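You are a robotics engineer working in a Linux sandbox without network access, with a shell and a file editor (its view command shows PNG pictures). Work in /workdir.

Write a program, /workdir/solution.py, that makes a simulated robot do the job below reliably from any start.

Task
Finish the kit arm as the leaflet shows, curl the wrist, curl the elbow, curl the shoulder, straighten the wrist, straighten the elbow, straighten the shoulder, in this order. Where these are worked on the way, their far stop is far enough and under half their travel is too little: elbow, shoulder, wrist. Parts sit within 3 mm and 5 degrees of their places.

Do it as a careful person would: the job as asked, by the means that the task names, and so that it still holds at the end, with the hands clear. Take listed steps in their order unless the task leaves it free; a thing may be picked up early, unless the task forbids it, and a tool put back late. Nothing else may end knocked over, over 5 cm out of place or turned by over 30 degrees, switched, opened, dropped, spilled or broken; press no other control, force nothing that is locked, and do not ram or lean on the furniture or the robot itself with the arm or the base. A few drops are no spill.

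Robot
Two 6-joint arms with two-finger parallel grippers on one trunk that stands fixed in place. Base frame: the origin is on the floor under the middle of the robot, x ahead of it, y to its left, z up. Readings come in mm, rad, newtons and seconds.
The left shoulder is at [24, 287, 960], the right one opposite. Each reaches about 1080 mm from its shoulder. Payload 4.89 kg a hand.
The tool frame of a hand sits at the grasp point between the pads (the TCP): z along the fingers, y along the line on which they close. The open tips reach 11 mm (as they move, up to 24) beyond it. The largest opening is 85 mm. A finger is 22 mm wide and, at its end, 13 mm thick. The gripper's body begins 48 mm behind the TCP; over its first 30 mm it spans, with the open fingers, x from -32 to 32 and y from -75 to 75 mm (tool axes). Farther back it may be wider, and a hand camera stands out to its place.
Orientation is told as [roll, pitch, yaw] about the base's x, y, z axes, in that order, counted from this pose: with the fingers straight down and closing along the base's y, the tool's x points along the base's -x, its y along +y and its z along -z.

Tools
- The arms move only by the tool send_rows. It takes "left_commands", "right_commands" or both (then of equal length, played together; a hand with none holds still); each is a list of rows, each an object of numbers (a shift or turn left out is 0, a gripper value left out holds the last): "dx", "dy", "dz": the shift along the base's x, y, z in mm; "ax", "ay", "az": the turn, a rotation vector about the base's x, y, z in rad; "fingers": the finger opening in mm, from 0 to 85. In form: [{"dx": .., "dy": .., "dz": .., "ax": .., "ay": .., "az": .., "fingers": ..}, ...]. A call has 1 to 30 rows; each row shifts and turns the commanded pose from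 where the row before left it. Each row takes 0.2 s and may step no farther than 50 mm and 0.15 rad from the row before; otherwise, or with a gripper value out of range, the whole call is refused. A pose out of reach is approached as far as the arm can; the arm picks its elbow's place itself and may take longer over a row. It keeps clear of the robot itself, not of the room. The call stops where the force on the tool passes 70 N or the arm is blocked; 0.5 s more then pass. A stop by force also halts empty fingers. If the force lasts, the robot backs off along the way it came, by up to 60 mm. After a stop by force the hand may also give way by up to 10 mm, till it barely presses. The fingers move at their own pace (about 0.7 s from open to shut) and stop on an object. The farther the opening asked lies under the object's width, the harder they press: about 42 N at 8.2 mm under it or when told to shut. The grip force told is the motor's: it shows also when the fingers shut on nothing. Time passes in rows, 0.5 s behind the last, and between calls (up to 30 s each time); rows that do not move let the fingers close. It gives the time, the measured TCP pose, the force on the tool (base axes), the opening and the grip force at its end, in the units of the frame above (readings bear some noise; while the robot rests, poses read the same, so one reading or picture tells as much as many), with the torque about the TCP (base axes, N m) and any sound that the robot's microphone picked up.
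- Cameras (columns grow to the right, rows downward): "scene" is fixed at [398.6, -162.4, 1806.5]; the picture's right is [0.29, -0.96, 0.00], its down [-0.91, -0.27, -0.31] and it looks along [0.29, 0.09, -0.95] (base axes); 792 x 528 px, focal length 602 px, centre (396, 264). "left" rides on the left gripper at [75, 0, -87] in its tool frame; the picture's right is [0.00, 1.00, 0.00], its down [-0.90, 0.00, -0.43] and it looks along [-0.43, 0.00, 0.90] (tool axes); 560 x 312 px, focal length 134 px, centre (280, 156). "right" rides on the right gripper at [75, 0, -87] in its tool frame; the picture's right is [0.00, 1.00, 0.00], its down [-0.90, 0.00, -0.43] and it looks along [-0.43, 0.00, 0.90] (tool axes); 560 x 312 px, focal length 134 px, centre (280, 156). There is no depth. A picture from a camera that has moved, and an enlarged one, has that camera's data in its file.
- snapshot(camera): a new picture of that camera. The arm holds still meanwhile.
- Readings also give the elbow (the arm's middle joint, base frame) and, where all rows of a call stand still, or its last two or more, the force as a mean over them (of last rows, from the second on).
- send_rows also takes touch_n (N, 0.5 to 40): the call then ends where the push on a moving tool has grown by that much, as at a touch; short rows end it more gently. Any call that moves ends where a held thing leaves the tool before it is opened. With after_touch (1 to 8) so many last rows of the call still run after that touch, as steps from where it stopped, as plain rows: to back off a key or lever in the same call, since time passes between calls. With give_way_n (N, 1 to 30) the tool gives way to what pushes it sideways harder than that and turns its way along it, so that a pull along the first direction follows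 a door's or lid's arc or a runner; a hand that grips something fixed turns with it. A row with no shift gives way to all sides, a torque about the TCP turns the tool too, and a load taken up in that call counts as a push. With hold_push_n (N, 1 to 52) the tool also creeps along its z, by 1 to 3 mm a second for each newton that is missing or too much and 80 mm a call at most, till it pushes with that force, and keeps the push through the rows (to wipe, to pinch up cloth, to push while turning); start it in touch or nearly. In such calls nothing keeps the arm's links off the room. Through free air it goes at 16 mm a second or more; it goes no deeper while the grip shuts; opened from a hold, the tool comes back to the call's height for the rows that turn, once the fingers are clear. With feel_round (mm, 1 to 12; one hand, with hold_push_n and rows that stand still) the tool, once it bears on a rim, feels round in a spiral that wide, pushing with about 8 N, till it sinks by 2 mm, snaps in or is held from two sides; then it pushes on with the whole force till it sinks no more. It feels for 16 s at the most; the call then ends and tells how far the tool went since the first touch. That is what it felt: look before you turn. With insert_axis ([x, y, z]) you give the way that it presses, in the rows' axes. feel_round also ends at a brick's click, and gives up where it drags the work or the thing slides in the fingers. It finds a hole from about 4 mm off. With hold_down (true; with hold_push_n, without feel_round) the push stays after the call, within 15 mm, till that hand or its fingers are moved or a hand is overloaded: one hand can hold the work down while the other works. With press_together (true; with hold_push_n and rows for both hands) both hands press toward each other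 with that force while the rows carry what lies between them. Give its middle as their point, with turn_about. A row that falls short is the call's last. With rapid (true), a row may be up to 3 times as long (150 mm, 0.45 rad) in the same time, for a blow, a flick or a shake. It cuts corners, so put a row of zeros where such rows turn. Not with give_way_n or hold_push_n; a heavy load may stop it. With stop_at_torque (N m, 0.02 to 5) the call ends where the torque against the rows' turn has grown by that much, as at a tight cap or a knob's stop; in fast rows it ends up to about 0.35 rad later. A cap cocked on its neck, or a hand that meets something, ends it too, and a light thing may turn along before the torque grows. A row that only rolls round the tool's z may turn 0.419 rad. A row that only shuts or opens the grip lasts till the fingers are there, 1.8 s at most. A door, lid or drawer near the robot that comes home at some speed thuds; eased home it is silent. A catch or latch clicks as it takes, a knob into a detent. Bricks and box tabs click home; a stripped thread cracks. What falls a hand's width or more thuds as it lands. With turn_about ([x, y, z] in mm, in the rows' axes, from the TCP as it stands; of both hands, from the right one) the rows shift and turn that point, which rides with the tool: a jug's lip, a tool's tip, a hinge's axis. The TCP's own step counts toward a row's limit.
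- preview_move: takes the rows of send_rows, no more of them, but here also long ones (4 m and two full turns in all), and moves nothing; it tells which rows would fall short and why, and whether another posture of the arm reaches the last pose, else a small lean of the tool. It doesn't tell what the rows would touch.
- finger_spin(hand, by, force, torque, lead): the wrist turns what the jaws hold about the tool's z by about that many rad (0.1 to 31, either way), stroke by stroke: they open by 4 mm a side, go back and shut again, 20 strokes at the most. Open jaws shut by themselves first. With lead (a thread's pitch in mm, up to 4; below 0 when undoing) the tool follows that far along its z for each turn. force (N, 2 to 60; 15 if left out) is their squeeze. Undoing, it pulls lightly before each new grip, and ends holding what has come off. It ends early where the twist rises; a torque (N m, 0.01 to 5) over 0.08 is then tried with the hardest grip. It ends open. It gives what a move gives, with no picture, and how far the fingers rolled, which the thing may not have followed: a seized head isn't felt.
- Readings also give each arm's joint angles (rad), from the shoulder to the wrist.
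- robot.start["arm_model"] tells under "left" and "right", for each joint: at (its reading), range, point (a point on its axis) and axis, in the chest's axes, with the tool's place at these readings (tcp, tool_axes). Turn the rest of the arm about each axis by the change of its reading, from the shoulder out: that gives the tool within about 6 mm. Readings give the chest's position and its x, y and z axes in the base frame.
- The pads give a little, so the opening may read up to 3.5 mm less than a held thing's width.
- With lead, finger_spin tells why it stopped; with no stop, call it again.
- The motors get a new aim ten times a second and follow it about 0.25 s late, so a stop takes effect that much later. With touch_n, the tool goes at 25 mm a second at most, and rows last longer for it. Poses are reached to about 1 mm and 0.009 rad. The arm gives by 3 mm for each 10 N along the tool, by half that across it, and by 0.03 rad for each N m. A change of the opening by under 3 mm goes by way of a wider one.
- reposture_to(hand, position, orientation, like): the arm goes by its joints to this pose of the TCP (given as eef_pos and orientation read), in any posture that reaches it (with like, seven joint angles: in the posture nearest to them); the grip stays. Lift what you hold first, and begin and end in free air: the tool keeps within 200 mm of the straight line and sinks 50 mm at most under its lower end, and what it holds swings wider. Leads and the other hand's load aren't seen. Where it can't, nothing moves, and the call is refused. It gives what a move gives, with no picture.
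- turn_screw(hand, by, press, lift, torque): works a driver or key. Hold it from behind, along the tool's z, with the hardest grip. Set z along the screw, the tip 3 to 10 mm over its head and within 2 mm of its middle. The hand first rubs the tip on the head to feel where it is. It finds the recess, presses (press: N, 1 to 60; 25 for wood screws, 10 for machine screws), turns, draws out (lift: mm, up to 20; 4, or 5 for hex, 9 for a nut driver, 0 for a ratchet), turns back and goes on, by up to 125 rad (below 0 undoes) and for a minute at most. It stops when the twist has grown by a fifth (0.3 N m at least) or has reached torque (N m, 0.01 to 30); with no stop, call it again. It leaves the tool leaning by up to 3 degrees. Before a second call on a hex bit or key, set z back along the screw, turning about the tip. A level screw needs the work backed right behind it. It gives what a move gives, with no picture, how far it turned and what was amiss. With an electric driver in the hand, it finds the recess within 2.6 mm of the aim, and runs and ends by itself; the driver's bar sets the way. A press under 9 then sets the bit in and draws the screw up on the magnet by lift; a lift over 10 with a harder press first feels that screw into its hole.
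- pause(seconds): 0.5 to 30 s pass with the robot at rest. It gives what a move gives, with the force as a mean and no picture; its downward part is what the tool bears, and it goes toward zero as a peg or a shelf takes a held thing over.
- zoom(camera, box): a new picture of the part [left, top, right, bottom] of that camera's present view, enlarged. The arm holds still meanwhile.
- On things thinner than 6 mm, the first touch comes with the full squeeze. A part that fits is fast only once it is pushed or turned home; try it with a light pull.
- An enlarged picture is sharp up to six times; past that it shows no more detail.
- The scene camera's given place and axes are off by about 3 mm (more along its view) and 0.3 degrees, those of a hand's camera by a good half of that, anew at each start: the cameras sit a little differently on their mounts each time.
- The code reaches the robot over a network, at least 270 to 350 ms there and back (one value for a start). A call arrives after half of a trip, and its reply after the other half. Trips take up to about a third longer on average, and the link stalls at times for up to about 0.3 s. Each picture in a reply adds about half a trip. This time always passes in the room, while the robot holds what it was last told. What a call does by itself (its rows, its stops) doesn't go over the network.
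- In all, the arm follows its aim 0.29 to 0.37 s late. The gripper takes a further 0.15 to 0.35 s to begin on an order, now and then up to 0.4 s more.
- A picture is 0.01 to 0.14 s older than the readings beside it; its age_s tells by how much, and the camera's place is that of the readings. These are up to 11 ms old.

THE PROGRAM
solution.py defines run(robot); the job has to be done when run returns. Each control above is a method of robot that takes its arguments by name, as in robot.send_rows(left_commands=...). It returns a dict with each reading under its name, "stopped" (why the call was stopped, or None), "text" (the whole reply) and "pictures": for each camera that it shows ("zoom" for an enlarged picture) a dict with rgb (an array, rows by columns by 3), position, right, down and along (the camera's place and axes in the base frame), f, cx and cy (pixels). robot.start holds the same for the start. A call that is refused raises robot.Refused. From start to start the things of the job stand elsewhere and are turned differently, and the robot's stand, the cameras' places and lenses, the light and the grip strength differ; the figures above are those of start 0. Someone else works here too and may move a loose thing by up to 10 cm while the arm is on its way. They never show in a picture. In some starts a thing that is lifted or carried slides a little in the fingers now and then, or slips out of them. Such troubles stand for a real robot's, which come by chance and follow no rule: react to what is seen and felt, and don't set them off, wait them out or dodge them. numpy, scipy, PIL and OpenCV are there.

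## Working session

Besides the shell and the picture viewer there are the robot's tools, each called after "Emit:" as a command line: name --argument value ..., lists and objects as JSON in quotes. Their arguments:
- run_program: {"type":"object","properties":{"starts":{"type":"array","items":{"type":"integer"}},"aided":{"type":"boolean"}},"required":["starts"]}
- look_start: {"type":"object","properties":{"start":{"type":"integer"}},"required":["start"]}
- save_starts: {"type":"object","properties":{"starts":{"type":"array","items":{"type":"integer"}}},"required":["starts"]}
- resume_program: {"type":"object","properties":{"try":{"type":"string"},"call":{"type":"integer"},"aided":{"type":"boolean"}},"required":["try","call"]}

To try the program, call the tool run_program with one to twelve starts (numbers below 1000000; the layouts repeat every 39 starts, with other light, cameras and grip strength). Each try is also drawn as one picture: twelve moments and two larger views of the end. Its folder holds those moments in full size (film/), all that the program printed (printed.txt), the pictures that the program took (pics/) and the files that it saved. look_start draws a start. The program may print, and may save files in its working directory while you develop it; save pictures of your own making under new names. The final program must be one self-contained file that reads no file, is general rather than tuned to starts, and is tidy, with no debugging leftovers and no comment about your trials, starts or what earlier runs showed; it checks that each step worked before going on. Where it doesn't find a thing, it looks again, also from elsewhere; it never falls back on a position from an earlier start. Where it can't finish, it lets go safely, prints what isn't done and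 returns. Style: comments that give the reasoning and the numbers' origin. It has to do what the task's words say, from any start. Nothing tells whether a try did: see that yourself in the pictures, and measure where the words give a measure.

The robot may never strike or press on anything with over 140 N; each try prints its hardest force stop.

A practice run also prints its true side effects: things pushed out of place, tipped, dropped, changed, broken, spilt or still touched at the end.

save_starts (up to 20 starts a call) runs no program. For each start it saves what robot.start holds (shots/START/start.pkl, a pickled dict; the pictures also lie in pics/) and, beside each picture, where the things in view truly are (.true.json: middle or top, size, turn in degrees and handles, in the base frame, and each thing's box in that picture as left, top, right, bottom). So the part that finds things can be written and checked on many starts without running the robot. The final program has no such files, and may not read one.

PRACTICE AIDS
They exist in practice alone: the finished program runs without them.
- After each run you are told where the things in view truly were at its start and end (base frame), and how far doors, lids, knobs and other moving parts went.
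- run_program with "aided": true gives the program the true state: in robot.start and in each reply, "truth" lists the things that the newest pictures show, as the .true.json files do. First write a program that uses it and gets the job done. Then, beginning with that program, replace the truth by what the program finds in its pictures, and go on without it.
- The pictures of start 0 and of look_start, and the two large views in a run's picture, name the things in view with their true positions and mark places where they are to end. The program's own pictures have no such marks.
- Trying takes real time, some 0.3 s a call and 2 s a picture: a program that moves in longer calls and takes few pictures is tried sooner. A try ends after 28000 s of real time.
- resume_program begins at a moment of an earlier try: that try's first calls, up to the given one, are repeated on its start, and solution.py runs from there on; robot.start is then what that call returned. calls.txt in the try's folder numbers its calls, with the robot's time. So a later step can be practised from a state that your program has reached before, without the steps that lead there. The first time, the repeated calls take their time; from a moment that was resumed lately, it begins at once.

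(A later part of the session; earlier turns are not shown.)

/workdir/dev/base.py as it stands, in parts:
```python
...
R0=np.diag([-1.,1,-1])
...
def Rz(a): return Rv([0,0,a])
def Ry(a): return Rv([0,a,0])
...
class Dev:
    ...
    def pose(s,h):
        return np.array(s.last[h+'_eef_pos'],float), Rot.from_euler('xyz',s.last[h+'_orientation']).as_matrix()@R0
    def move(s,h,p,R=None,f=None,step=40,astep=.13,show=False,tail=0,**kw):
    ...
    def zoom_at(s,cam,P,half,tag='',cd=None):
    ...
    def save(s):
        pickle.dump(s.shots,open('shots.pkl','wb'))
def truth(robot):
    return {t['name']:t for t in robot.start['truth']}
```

Emit:
run_program --starts '[12]' --aided true

```text
start 12: the program ran to its end; ended at 47 s after 43 calls; force stops 0; side effects: none; picture: runs/004_start12/film.png
truly, at the start (base frame, mm): green battery pack middle [517.0, 83.0, 751.0], turned -150.0 degrees; black servo board middle [508.0, 194.0, 751.0], turned 120.0 degrees; red receiver stick middle [483.0, -47.0, 750.0], turned 65.0 degrees; purple claw servo middle [619.0, -159.0, 759.0], turned 32.0 degrees; white claw middle [534.0, -43.0, 768.0], turned -27.0 degrees; wrist middle [658.0, 0.0, 997.0], turned to 0.0 degrees (shut 0.0, open 50.0); elbow middle [658.0, 0.0, 948.0], turned to 0.0 degrees (shut 0.0, open 80.0); shoulder middle [658.0, 0.0, 872.0], turned to 0.0 degrees (shut 0.0, open 30.0); flanged rod bearing middle [563.0, 291.0, 760.0], turned -90.0 degrees; black bump stop middle [503.0, 291.0, 750.0], turned -90.0 degrees; flanged rod bearing middle [563.0, 353.0, 760.0], turned -90.0 degrees; black bump stop middle [503.0, 353.0, 750.0], turned -90.0 degrees
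truly, at the end (base frame, mm): green battery pack middle [517.0, 83.0, 751.0], turned -150.0 degrees; black servo board middle [508.0, 194.0, 751.0], turned 120.0 degrees; red receiver stick middle [483.0, -47.0, 750.0], turned 65.0 degrees; purple claw servo middle [619.0, -159.0, 759.0], turned 32.0 degrees; white claw middle [534.0, -43.0, 768.0], turned -27.0 degrees; wrist middle [658.0, 0.0, 997.0], turned to 0.0 degrees (shut 0.0, open 50.0); elbow middle [658.0, 0.0, 948.0], turned to 0.0 degrees (shut 0.0, open 80.0); shoulder middle [658.0, 0.0, 872.0], turned to 0.0 degrees (shut 0.0, open 30.0); blue micro servo middle [683.0, 291.0, 758.0], turned -90.0 degrees; red thumb nut middle [623.0, 291.0, 748.0], turned 90.0 degrees; yellow pinion middle [743.0, 291.0, 749.0], turned -90.0 degrees; flanged rod bearing middle [563.0, 291.0, 760.0], turned -90.0 degrees; limit switch module middle [683.0, 353.0, 755.0], turned -90.0 degrees; red thumb nut middle [623.0, 353.0, 748.0], turned 90.0 degrees; purple hand wheel middle [743.0, 353.0, 752.0], turned -90.0 degrees; flanged rod bearing middle [563.0, 353.0, 760.0], turned -90.0 degrees
truly, parts that move: wrist turns from 0 (shut) to 50 (open) degrees: 0 at the start, 0 to 0 on the way, 0 at the end; elbow turns from 0 (shut) to 80 (open) degrees: 0 at the start, 0 to 0 on the way, 0 at the end; shoulder turns from 0 (shut) to 30 (open) degrees: 0 at the start, 0 to 0 on the way, 0 at the end
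the tool's z of: [3.665, -2.269]
chest position: [0.0, 0.0, 959.8]
chest axes: [[1.0, -0.0001, 0.0], [0.0001, 1.0, 0.0001], [0.0, -0.0001, 1.0]]
move left [628. 110. 932.] err [-0.1 -0.1  1.1] [0.    0.002 0.   ] F [0.2, -0.5, -0.1] gap 85.4 t 5.6 None []
t: 5.6
left_eef_pos: [627.9, 109.9, 933.1]
left_orientation: [0.0, 0.002, 0.0]
left_wrist_force: [0.2, -0.5, -0.1]
left_ft_torque: [0.0, -0.01, 0.02]
left_finger_gap: 85.4
left_grip_force: 0.1
left_joint angles: [0.291, 0.438, 0.0, 1.581, 2.018, 1.571, 0.291]
left_elbow: [230.3, 361.9, 1345.7]
right_eef_pos: [347.1, -498.7, 1198.3]
right_orientation: [0.0, 0.0, 0.0]
right_wrist_force: [-0.8, 0.0, -0.9]
right_ft_torque: [-0.05, -0.01, 0.01]
right_finger_gap: 85.1
right_grip_force: 0.1
right_joint angles: [-0.733, -0.517, 0.0, 1.801, 1.285, 1.571, -0.733]
right_elbow: [-93.7, -275.5, 1329.7]
left joints allow a turn about the tool's z of: [3.316, -2.618]
chest position: [0.0, 0.1, 959.8]
chest axes: [[1.0, -0.0001, 0.0], [0.0001, 1.0, 0.0], [0.0, 0.0, 1.0]]
move left [628. 110. 932.] err [-0.3  0.   0.7] [0. 0. 0.] F [0.7, -0.5, 1.0] gap 85.4 t 6.8 None []
move left [628. 130. 872.] err [ 0.   2.3 -2.6] [0. 0. 0.] F [-0.3, -0.5, -0.3] gap 85.4 t 10.4 None []
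move left [628. 130. 872.] err [ 0.7 -1.3  0.3] [0. 0. 0.] F [-1.0, 0.0, -0.2] gap 85.4 t 11.6 None []
move left [658. 150. 892.] err [ 0.6 -0.1 -0.1] [-0.002   0.004   0.0038] F [-0.2, -0.6, 0.3] gap 85.4 t 17.3 None []
move left [658. 150. 892.] err [-0.8 -1.   0.6] [ 0.002  -0.005  -0.0052] F [0.4, -0.3, 0.0] gap 85.4 t 18.6 None []
move left [638. 150. 892.] err [ 0.3 -0.1 -0.4] [0.0007 0.0021 0.0004] F [-0.3, 0.5, 0.3] gap 85.4 t 23.2 None []
move left [638. 150. 892.] err [ 0.4  0.  -0.5] [ 0.      0.0028 -0.0016] F [0.3, 0.9, -0.6] gap 85.4 t 24.4 None []
move left [618. 130. 892.] err [ 0.1  0.4 -1.9] [ 0.0099 -0.0042  0.0006] F [-0.3, -0.2, -0.5] gap 85.4 t 30.2 None []
move left [618. 130. 892.] err [-0.9  0.   0.2] [-0.0028  0.     -0.0004] F [0.9, -0.3, 0.7] gap 85.4 t 31.5 None []
move left [538.  95. 872.] err [ 1.9 -0.1  1.8] [-0.0026  0.0016  0.0035] F [0.3, -0.1, -0.8] gap 85.4 t 36.5 None []
move left [538.  95. 872.] err [ 0.3  0.3 -1. ] [-0.0026  0.0016  0.0035] F [0.1, 0.3, -0.7] gap 85.4 t 37.8 None []
move left [658. 200. 852.] err [-2.9 -0.3  1.4] [-0.0014 -0.0043 -0.0057] F [1.2, 0.1, -0.3] gap 85.4 t 43.6 None []
move left [658. 200. 852.] err [0.2 0.  0.4] [-0.0014 -0.0043 -0.0047] F [-0.5, -0.8, -0.1] gap 85.4 t 44.9 None []
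```

```bash
cd /workdir; ls runs/004_start12 runs/004_start12/pics; head -30 runs/004_start12/printed.txt; cat > dev/view.py <<'E'
import pickle,sys,numpy as np,cv2
from PIL import Image
def load(run):
    import glob
    d=glob.glob(f'/workdir/runs/{run}*')[0]
    return pickle.load(open(d+'/shots.pkl','rb'))
def mont(ims,cols,out,scale=1):
    H=max(i.shape[0] for i in ims);W=max(i.shape[1] for i in ims)
    rows=(len(ims)+cols-1)//cols
    a=np.zeros((rows*H,cols*W,3),np.uint8)
    for k,i in enumerate(ims):
        a[k//cols*H:k//cols*H+i.shape[0],k%cols*W:k%cols*W+i.shape[1]]=i
    if scale!=1: a=cv2.resize(a,None,fx=scale,fy=scale,interpolation=cv2.INTER_AREA if scale<1 else cv2.INTER_CUBIC)
    Image.fromarray(a).save(out)
if __name__=='__main__':
    S=load(sys.argv[1]); idx=eval(sys.argv[2]); cols=int(sys.argv[3]); sc=float(sys.argv[4]) if len(sys.argv)>4 else 1
    ims=[]
    for i in idx:
        im=np.ascontiguousarray(S[i]['rgb']).copy(); cv2.putText(im,f"{i} {S[i]['tag']}",(5,15),0,.5,(255,255,0),1); ims.append(im)
    mont(ims,cols,'/tmp/v.png',sc)
E
python3 dev/view.py 004 "range(12)" 3 1; python3 -c "
import sys; sys.path.insert(0,'dev')
from view import *
for p in load('004')[:8]: print(p['rgb'].shape,{k:v for k,v in p.items() if k!='rgb'})"
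```

```text
runs/004_start12:
calls.txt
film
film.png
pics
printed.txt
shots.pkl
solution.py

runs/004_start12/pics:
000_left.json
000_left.png
000_right.json
000_right.png
000_scene.json
000_scene.png
005_left.json
005_left.png
006_zoom.json
006_zoom.png
007_zoom.json
007_zoom.png
008_zoom.json
008_zoom.png
012_left.json
012_left.png
013_zoom.json
013_zoom.png
014_zoom.json
014_zoom.png
015_zoom.json
015_zoom.png
019_left.json
019_left.png
020_zoom.json
020_zoom.png
021_zoom.json
021_zoom.png
022_zoom.json
022_zoom.png
026_left.json
026_left.png
027_zoom.json
027_zoom.png
028_zoom.json
028_zoom.png
029_zoom.json
029_zoom.png
033_left.json
033_left.png
034_zoom.json
034_zoom.png
035_zoom.json
035_zoom.png
036_zoom.json
036_zoom.png
040_left.json
040_left.png
041_zoom.json
041_zoom.png
042_zoom.json
042_zoom.png
043_zoom.json
043_zoom.png
047_left.json
047_left.png
048_zoom.json
048_zoom.png
049_zoom.json
049_zoom.png
050_zoom.json
050_zoom.png
/workdir/runs/004_start12 3.13.15 (main, Aug  5 2026, 12:25:43) [GCC 15.3.0] True
move right [ 350 -500 1200] err [-3.   1.5 -1.8] [ 0.004 -0.002  0.   ] F [0.4, -0.1, 0.5] gap 85.1 t 2.7 None []
t: 2.7
left_eef_pos: [509.9, 232.7, 1183.2]
left_orientation: [0.0, 0.0, 0.0]
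left_wrist_force: [0.6, 0.2, 0.2]
left_ft_torque: [0.01, 0.0, -0.01]
left_finger_gap: 85.4
left_grip_force: 0.1
left_joint angles: [0.115, -0.051, 0.0, 1.517, 1.466, 1.571, 0.115]
left_elbow: [37.6, 415.2, 1384.8]
right_eef_pos: [347.0, -498.5, 1198.2]
right_orientation: [0.004, -0.002, 0.0]
right_wrist_force: [0.4, -0.1, 0.5]
right_ft_torque: [0.05, 0.01, 0.0]
right_finger_gap: 85.1
right_grip_force: 0.1
right_joint angles: [-0.737, -0.518, 0.0, 1.803, 1.283, 1.567, -0.737]
right_elbow: [-89.7, -275.6, 1329.0]
right joints allow a turn about the tool's z of: [3.665, -2.269]
chest position: [0.0, 0.0, 959.8]
chest axes: [[1.0, -0.0001, 0.0], [0.0001, 1.0, 0.0001], [0.0, -0.0001, 1.0]]
move left [628. 110. 932.] err [-0.1 -0.1  1.1] [0.    0.002 0.   ] F [0.2, -0.5, -0.1] gap 85.4 t 5.6 None []
t: 5.6
left_eef_pos: [627.9, 109.9, 933.1]
left_orientation: [0.0, 0.002, 0.0]
left_wrist_force: [0.2, -0.5, -0.1]
left_ft_torque: [0.0, -0.01, 0.02]
left_finger_gap: 85.4
left_grip_force: 0.1
(312, 560, 3) {'position': array([ 551.8,  109.7, 1020.3]), 'right': array([5.e-04, 1.e+00, 2.e-04]), 'down': array([ 9.025e-01, -6.000e-04,  4.307e-01]), 'along': array([ 4.307e-01, -1.000e-04, -9.025e-01]), 'f': 133.7, 'cx': 280.0, 'cy': 156.0, 'age_s': 0.035, 'tag': 'v0', 'cam': 'left', 'tool': (array([627.7, 110. , 932.7]), array([[-1.,  0.,  0.],
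       [ 0.,  1.,  0.],
       [ 0.,  0., -1.]])), 'gap': 85.4}
(312, 560, 3) {'position': array([ 551.8,  109.7, 1020.3]), 'right': array([5.e-04, 1.e+00, 2.e-04]), 'down': array([ 9.025e-01, -6.000e-04,  4.308e-01]), 'along': array([ 4.308e-01, -1.000e-04, -9.025e-01]), 'f': 500.7, 'cx': 366.7, 'cy': 192.5, 'age_s': 0.045, 'tag': 'v0plate', 'cam': 'left', 'tool': (array([627.7, 110. , 932.7]), array([[-1.,  0.,  0.],
       [ 0.,  1.,  0.],
       [ 0.,  0., -1.]])), 'gap': 85.4}
(312, 560, 3) {'position': array([ 551.8,  109.7, 1020.3]), 'right': array([5.e-04, 1.e+00, 2.e-04]), 'down': array([ 9.024e-01, -6.000e-04,  4.308e-01]), 'along': array([ 4.308e-01, -1.000e-04, -9.024e-01]), 'f': 802.1, 'cx': 319.9, 'cy': 123.0, 'age_s': 0.036, 'tag': 'v0tray', 'cam': 'left', 'tool': (array([627.7, 110. , 932.7]), array([[-1.,  0.,  0.],
       [ 0.,  1.,  0.],
       [ 0.,  0., -1.]])), 'gap': 85.4}
(312, 560, 3) {'position': array([ 551.8,  109.7, 1020.3]), 'right': array([5.e-04, 1.e+00, 2.e-04]), 'down': array([ 9.025e-01, -6.000e-04,  4.308e-01]), 'along': array([ 4.308e-01, -1.000e-04, -9.025e-01]), 'f': 802.1, 'cx': 324.7, 'cy': 307.2, 'age_s': 0.024, 'tag': 'v0pcb', 'cam': 'left', 'tool': (array([627.7, 110. , 932.7]), array([[-1.,  0.,  0.],
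       [ 0.,  1.,  0.],
       [ 0.,  0., -1.]])), 'gap': 85.4}
(312, 560, 3) {'position': array([552.9, 128.2, 959.9]), 'right': array([3.e-04, 1.e+00, 1.e-04]), 'down': array([ 9.025e-01, -4.000e-04,  4.309e-01]), 'along': array([ 0.4309, -0.    , -0.9025]), 'f': 133.7, 'cx': 280.0, 'cy': 156.0, 'age_s': 0.03, 'tag': 'v1', 'cam': 'left', 'tool': (array([628.7, 128.7, 872.3]), array([[-1.,  0.,  0.],
       [ 0.,  1.,  0.],
       [ 0.,  0., -1.]])), 'gap': 85.4}
(312, 560, 3) {'position': array([552.9, 128.3, 959.9]), 'right': array([3.e-04, 1.e+00, 1.e-04]), 'down': array([ 9.025e-01, -4.000e-04,  4.308e-01]), 'along': array([ 0.4308, -0.    , -0.9025]), 'f': 405.0, 'cx': 399.0, 'cy': 149.0, 'age_s': 0.044, 'tag': 'v1plate', 'cam': 'left', 'tool': (array([628.7, 128.7, 872.3]), array([[-1.,  0.,  0.],
       [ 0.,  1.,  0.],
       [ 0.,  0., -1.]])), 'gap': 85.4}
(312, 560, 3) {'position': array([552.9, 128.3, 959.9]), 'right': array([3.e-04, 1.e+00, 0.e+00]), 'down': array([ 9.024e-01, -3.000e-04,  4.309e-01]), 'along': array([ 0.4309, -0.    , -0.9024]), 'f': 802.1, 'cx': 390.1, 'cy': 33.6, 'age_s': 0.032, 'tag': 'v1tray', 'cam': 'left', 'tool': (array([628.7, 128.7, 872.3]), array([[-1.,  0.,  0.],
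       [ 0.,  1.,  0.],
       [ 0.,  0., -1.]])), 'gap': 85.4}
(312, 560, 3) {'position': array([552.9, 128.3, 959.9]), 'right': array([3.e-04, 1.e+00, 1.e-04]), 'down': array([ 9.024e-01, -3.000e-04,  4.309e-01]), 'along': array([ 0.4309, -0.    , -0.9024]), 'f': 745.7, 'cx': 396.6, 'cy': 245.5, 'age_s': 0.026, 'tag': 'v1pcb', 'cam': 'left', 'tool': (array([628.7, 128.7, 872.3]), array([[-1.,  0.,  0.],
       [ 0.,  1.,  0.],
       [ 0.,  0., -1.]])), 'gap': 85.4}
```

View /tmp/v.png

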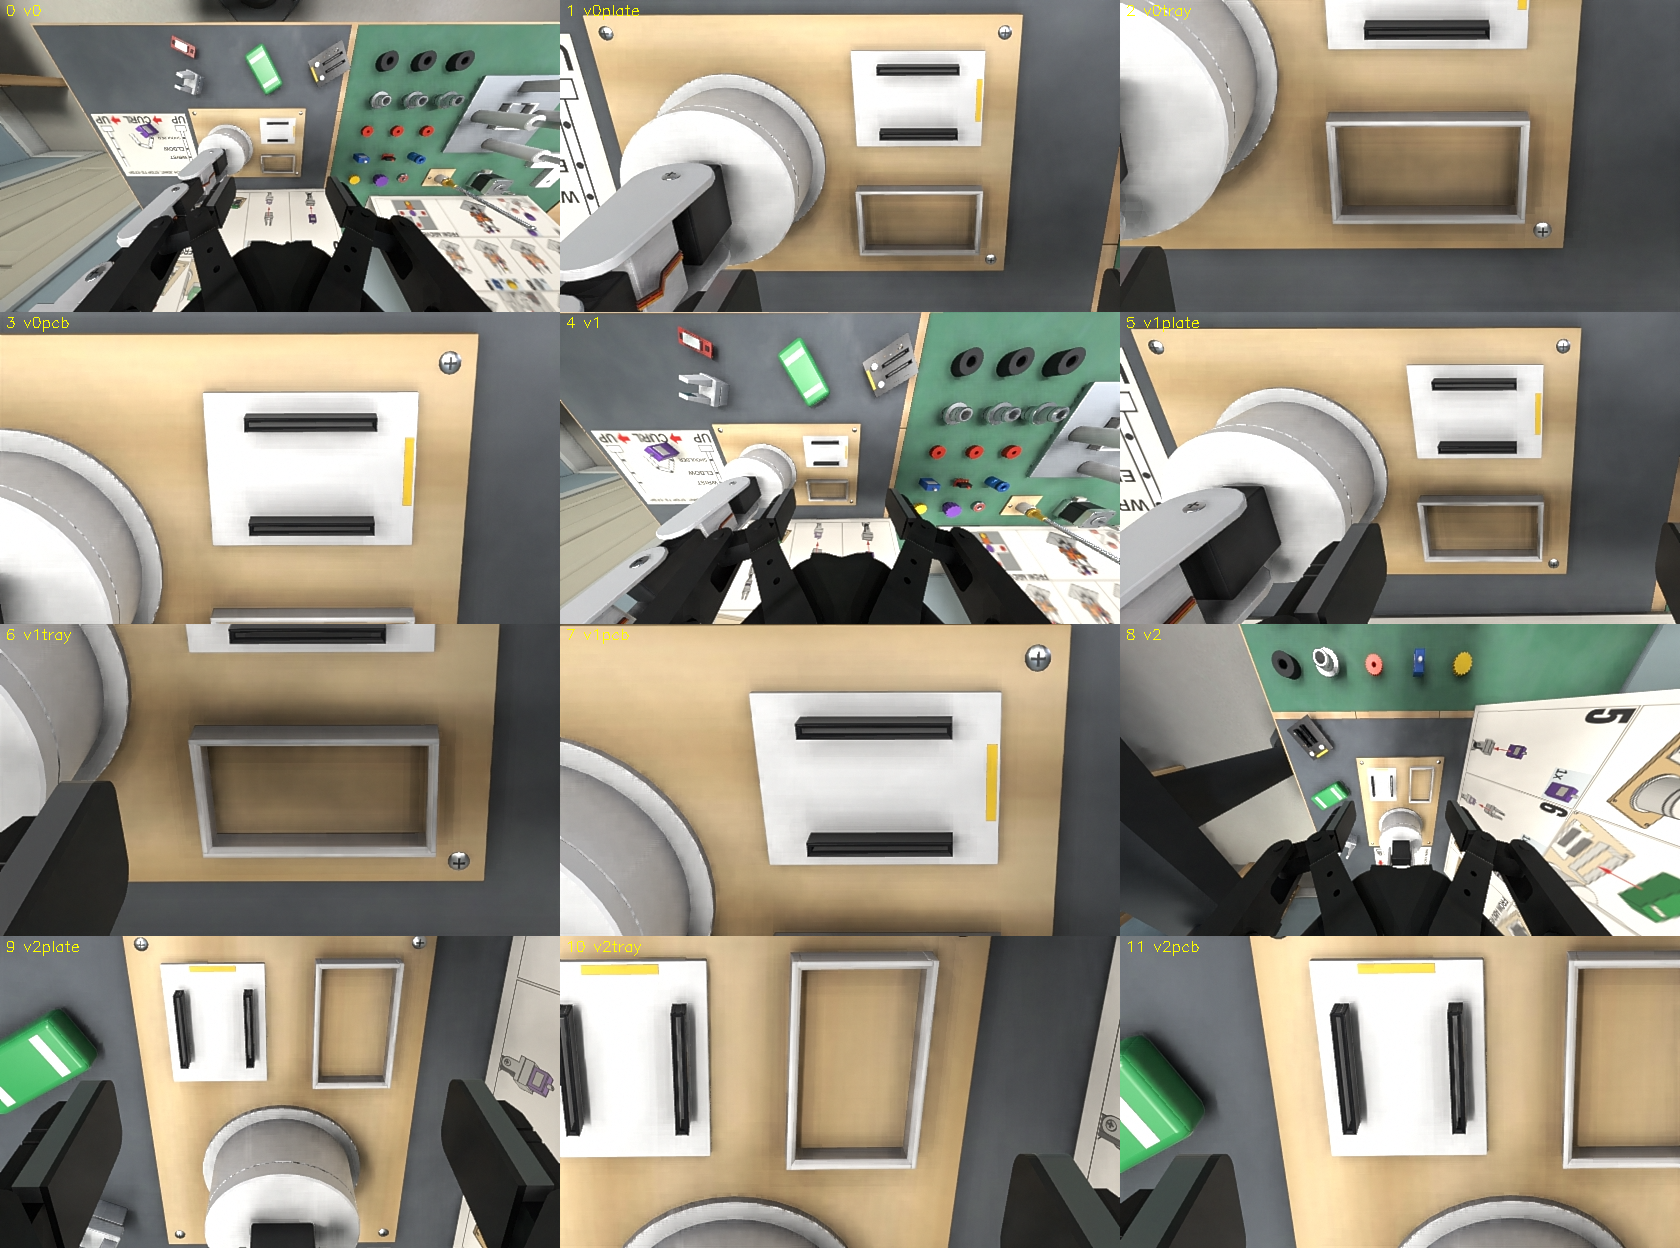

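```bash
cd /workdir/dev; cat > kin.py <<'E'
import numpy as np, math
def ik(side,p,R):
    """side +1 left, -1 right; p (...,3), R (...,3,3) -> q(...,6), points, stretch"""
    p=np.asarray(p,float); B=np.array([60,420.*side,960])
    tz=R[...,:,2]; tx=R[...,:,0]
    W=p-242*tz-B
    rho=np.hypot(W[...,0],W[...,1])
    phi=np.arctan2(W[...,1],W[...,0])+side*np.arcsin(np.clip(134/rho,-1,1))
    z=np.zeros_like(phi)
    r=np.stack([np.cos(phi),np.sin(phi),z],-1); n=np.stack([-np.sin(phi),np.cos(phi),z],-1)
    q5=np.arccos(np.clip(-side*(tz*n).sum(-1),-1,1))
    d5=np.cross(tz,n); d5/=np.linalg.norm(d5,axis=-1,keepdims=True)+1e-9
    W4=W-100*d5
    a,b=(W4*r).sum(-1),W4[...,2]; L=np.hypot(a,b)
    q3=np.arccos(np.clip((L**2-425**2-392**2)/(2*425*392),-1,1))
    q1=np.arctan2(a,b)-np.arctan2(392*np.sin(q3),425+392*np.cos(q3))
    a5=np.arctan2(-d5[...,2],(d5*r).sum(-1))
    q4=q1+q3-a5
    q6=-side*np.arctan2((np.cross(-d5,tx)*tz).sum(-1),(-d5*tx).sum(-1))
    return np.stack([-side*phi,q1,q3,q4,q5,q6],-1),L
E
python3 - <<'E'
import sys; sys.path.insert(0,'/workdir/dev')
from kin import *; from base import *
print(ik(1,[627.9,109.9,933.1],R0), [0.291, 0.438, 0.0, 1.581, 2.018, 1.571, 0.291])
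print(ik(-1,[347.1, -498.7, 1198.3],R0), [-0.733, -0.517, 0.0, 1.801, 1.285, 1.571, -0.733])
E
cat > e2.py <<'E'
def look(d,h,P,dist,az,el,half,tag):
    # camera looks at P from azimuth az (direction of looking), elevation el below horizontal; target 12 deg above optical axis
    pit=(90-el)+12-25.5
    R=Rz(az*D)@Ry(-pit*D)@R0
    v=np.array([math.cos(az*D)*math.cos(el*D),math.sin(az*D)*math.cos(el*D),-math.sin(el*D)])
    p=np.array(P)-dist*v-R@[75,0,-87]
    cur,_=d.pose(h)
    top=max(cur[2],p[2],900)
    d.move(h,[cur[0],cur[1],top])
    d.move(h,[p[0],p[1],top],R)
    d.move(h,p,R,tail=3)
    d.zoom_at(h,P,half,tag)
def run(robot):
    d=Dev(robot); T=truth(robot)
    d.move('right',[350,-600,1200],R0)
    h='left'
    for name,half in [('green battery pack',42),('black servo board',42)]:
        P=T[name]['centre']
        for az,el,dist in [(0,90,170),(-90,90,170),(60,90,170),(0,60,170),(-50,55,170),(50,55,170),(0,30,220),(-45,30,230),(-80,45,200)]:
            if name[0]=='b' and az<-60 and el<60: continue
            look(d,h,P,dist,az,el,half,f'{name[:5]} {az} {el}')
    d.move(h,d.pose(h)[0]+[0,0,200])
    d.move('left',[350,600,1200],R0)
    h='right'
    for name,half in [('red receiver stick',20),('white claw',30),('purple claw servo',20)]:
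        P=T[name]['centre']
        for az,el,dist in [(0,90,170),(90,90,170),(-40,90,170),(0,60,170),(60,55,170),(-30,55,170),(0,30,220),(45,30,230),(90,30,230)]:
            look(d,h,P,dist,az,el,half,f'{name[:5]} {az} {el}')
    d.save()
E
cat base.py e2.py > ../solution.py
```

```text
(array([0.29119941, 0.43681641, 1.58252799, 2.0193444 , 1.57079633,
       0.29119941]), np.float64(574.7870026602507)) [0.291, 0.438, 0.0, 1.581, 2.018, 1.571, 0.291]
(array([-0.73446013, -0.51725037,  1.80122831,  1.28397794,  1.57079633,
       -0.73446013]), np.float64(508.12080269450996)) [-0.733, -0.517, 0.0, 1.801, 1.285, 1.571, -0.733]
```

Emit:
run_program --starts '[12]' --aided true

```text
start 12: the program ran to its end; ended at 329 s after 179 calls; force stops 1, the hardest at 70 N; side effects: none; picture: runs/005_start12/film.png
truly, at the start (base frame, mm): green battery pack middle [517.0, 83.0, 751.0], turned -150.0 degrees; black servo board middle [508.0, 194.0, 751.0], turned 120.0 degrees; red receiver stick middle [483.0, -47.0, 750.0], turned 65.0 degrees; purple claw servo middle [619.0, -159.0, 759.0], turned 32.0 degrees; white claw middle [534.0, -43.0, 768.0], turned -27.0 degrees; wrist middle [658.0, 0.0, 997.0], turned to 0.0 degrees (shut 0.0, open 50.0); elbow middle [658.0, 0.0, 948.0], turned to 0.0 degrees (shut 0.0, open 80.0); shoulder middle [658.0, 0.0, 872.0], turned to 0.0 degrees (shut 0.0, open 30.0); flanged rod bearing middle [563.0, 291.0, 760.0], turned -90.0 degrees; black bump stop middle [503.0, 291.0, 750.0], turned -90.0 degrees; flanged rod bearing middle [563.0, 353.0, 760.0], turned -90.0 degrees; black bump stop middle [503.0, 353.0, 750.0], turned -90.0 degrees
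truly, at the end (base frame, mm): green battery pack middle [517.0, 83.0, 751.0], turned -150.0 degrees; black servo board middle [508.0, 194.0, 751.0], turned 120.0 degrees; red receiver stick middle [483.0, -47.0, 750.0], turned 65.0 degrees; purple claw servo middle [619.0, -159.0, 759.0], turned 32.0 degrees; white claw middle [534.0, -43.0, 768.0], turned -27.0 degrees; wrist middle [658.0, -7.0, 995.0], turned to 27.0 degrees (shut 0.0, open 50.0); elbow middle [658.0, 0.0, 948.0], turned to 0.0 degrees (shut 0.0, open 80.0); shoulder middle [658.0, 0.0, 872.0], turned to -0.0 degrees (shut 0.0, open 30.0); kit arm leaflet middle [875.0, 33.0, 875.0], turned -89.0 degrees
truly, parts that move: wrist turns from 0 (shut) to 50 (open) degrees: 0 at the start, 0 to 49.6 on the way, 27 at the end; elbow turns from 0 (shut) to 80 (open) degrees: 0 at the start, 0 to 0 on the way, 0 at the end; shoulder turns from 0 (shut) to 30 (open) degrees: 0 at the start, 0 to 0 on the way, -0 at the end
.2 None []
move right [ 659.3 -192.8  900. ] err [ 3.59 -3.38 -0.3 ] [-0.0038 -0.0015 -0.0034] F [-0.3, -0.3, -0.6] gap 85.1 t 286.8 None []
move right [ 659.3 -192.8  826.9] err [-0.51  0.12 -1.  ] [-0.0008 -0.004  -0.0023] F [-0.2, 0.1, 1.0] gap 85.1 t 289.0 None []
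move right [ 658.8 -192.7  900. ] err [-1.9  1.1  0.9] [0. 0. 0.] F [0.0, -0.9, 0.6] gap 85.1 t 291.1 None []
move right [ 630.6 -159.   900. ] err [ 0.08 -0.8   0.4 ] [-0.     0.003  0.003] F [-0.2, 0.6, 0.2] gap 85.1 t 293.5 None []
move right [ 630.6 -159.   844.1] err [ 0.88  0.7  -0.71] [-0.     0.003  0.003] F [0.2, 0.3, -0.5] gap 85.1 t 295.6 None []
move right [ 631.5 -158.3  900. ] err [ 2.1 -1.1  1. ] [ 0.    -0.002  0.   ] F [-0.2, -0.2, 0.9] gap 85.1 t 297.6 None []
move right [ 621.1 -155.4  900. ] err [-2.88 -0.6  -1.3 ] [ 0.0007  0.0017 -0.0045] F [0.1, -0.7, -0.3] gap 85.1 t 300.5 None []
move right [ 621.1 -155.4  844.8] err [1.32 0.1  0.2 ] [-0.0002  0.0001 -0.0032] F [-0.3, -0.7, 0.4] gap 85.1 t 302.5 None []
move right [ 622.4 -155.3  900. ] err [-0.3  0.7  1.2] [ 0.0008 -0.0026  0.0073] F [-0.3, -0.2, 0.2] gap 85.1 t 304.5 None []
move right [ 622.6 -161.1  900. ] err [-0.5   0.08 -0.3 ] [ 0.0046 -0.0013 -0.0036] F [-0.7, -0.2, -0.3] gap 85.1 t 308.2 None []
move right [ 622.6 -161.1  844.8] err [0.6  1.68 1.1 ] [-0.0029  0.0043  0.0018] F [0.0, 0.7, -0.5] gap 85.1 t 310.2 None []
move right [ 623.2 -159.4  900. ] err [-0.7  1.7 -0.2] [0. 0. 0.] F [-0.1, -0.8, 0.1] gap 85.1 t 312.3 None []
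move right [ 543.2 -159.   900. ] err [ 0.99 -2.1  -1.3 ] [ 0.0014 -0.0014  0.0035] F [0.6, 0.4, -0.5] gap 85.1 t 314.5 None []
move right [ 543.2 -159.   863.5] err [ 1.29  0.6  -1.62] [ 0.0014 -0.0014 -0.0055] F [0.5, -0.3, 0.8] gap 85.1 t 316.5 None []
move right [ 544.5 -158.4  900. ] err [ 0.2 -2.1 -0.8] [0. 0. 0.] F [-0.7, 0.9, -0.3] gap 85.1 t 318.3 None []
move right [ 559.3 -218.7  900. ] err [-1.18  1.62  2.  ] [-0.0057  0.0008 -0.002 ] F [-0.5, 0.3, 0.3] gap 85.1 t 320.8 None []
move right [ 559.3 -218.7  868.5] err [-2.58  1.92  1.28] [ 0.0024 -0.0024  0.0056] F [0.3, 0.1, 1.0] gap 85.1 t 322.6 None []
move right [ 556.7 -216.8  900. ] err [ 1.3 -2.1 -2.7] [ 0.0014 -0.0014 -0.    ] F [0.0, -0.9, 0.2] gap 85.1 t 324.4 None []
move right [ 619.  -243.5  900. ] err [-0.2  -0.35 -0.2 ] [ 0.0004  0.0014 -0.0053] F [0.2, 0.0, 0.8] gap 85.1 t 326.7 None []
move right [ 619.  -243.5  868.5] err [ 1.7  -1.25 -0.12] [-0.0006  0.0014  0.0037] F [0.0, 0.0, 0.7] gap 85.1 t 328.6 None []
```

```bash
cd /workdir; grep -v " None \[\]" runs/005_start12/printed.txt; python3 dev/view.py 005 "range(0,9)" 3 1; cp /tmp/v.png /tmp/v1.png; python3 dev/view.py 005 "range(9,17)" 3 1;  cp /tmp/v.png /tmp/v2.png; python3 dev/view.py 005 "range(17,26)" 3 1;  cp /tmp/v.png /tmp/v3.png; python3 dev/view.py 005 "range(26,35)" 3 1;  cp /tmp/v.png /tmp/v4.png; python3 dev/view.py 005 "range(35,44)" 3 1;  cp /tmp/v.png /tmp/v5.png
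```

```text
move right [586.6 -43.  835.9] err [-3.42 -0.4  19.8 ] [ 0.0373 -0.0716 -0.0075] F [-1.1, -0.2, 1.3] gap 85.1 t 208.4 stopped in row 4 (right hand): the force on the tool passed its limit at 70 N (the readings are from after the stop); the commanded pose is now the measured one []
```

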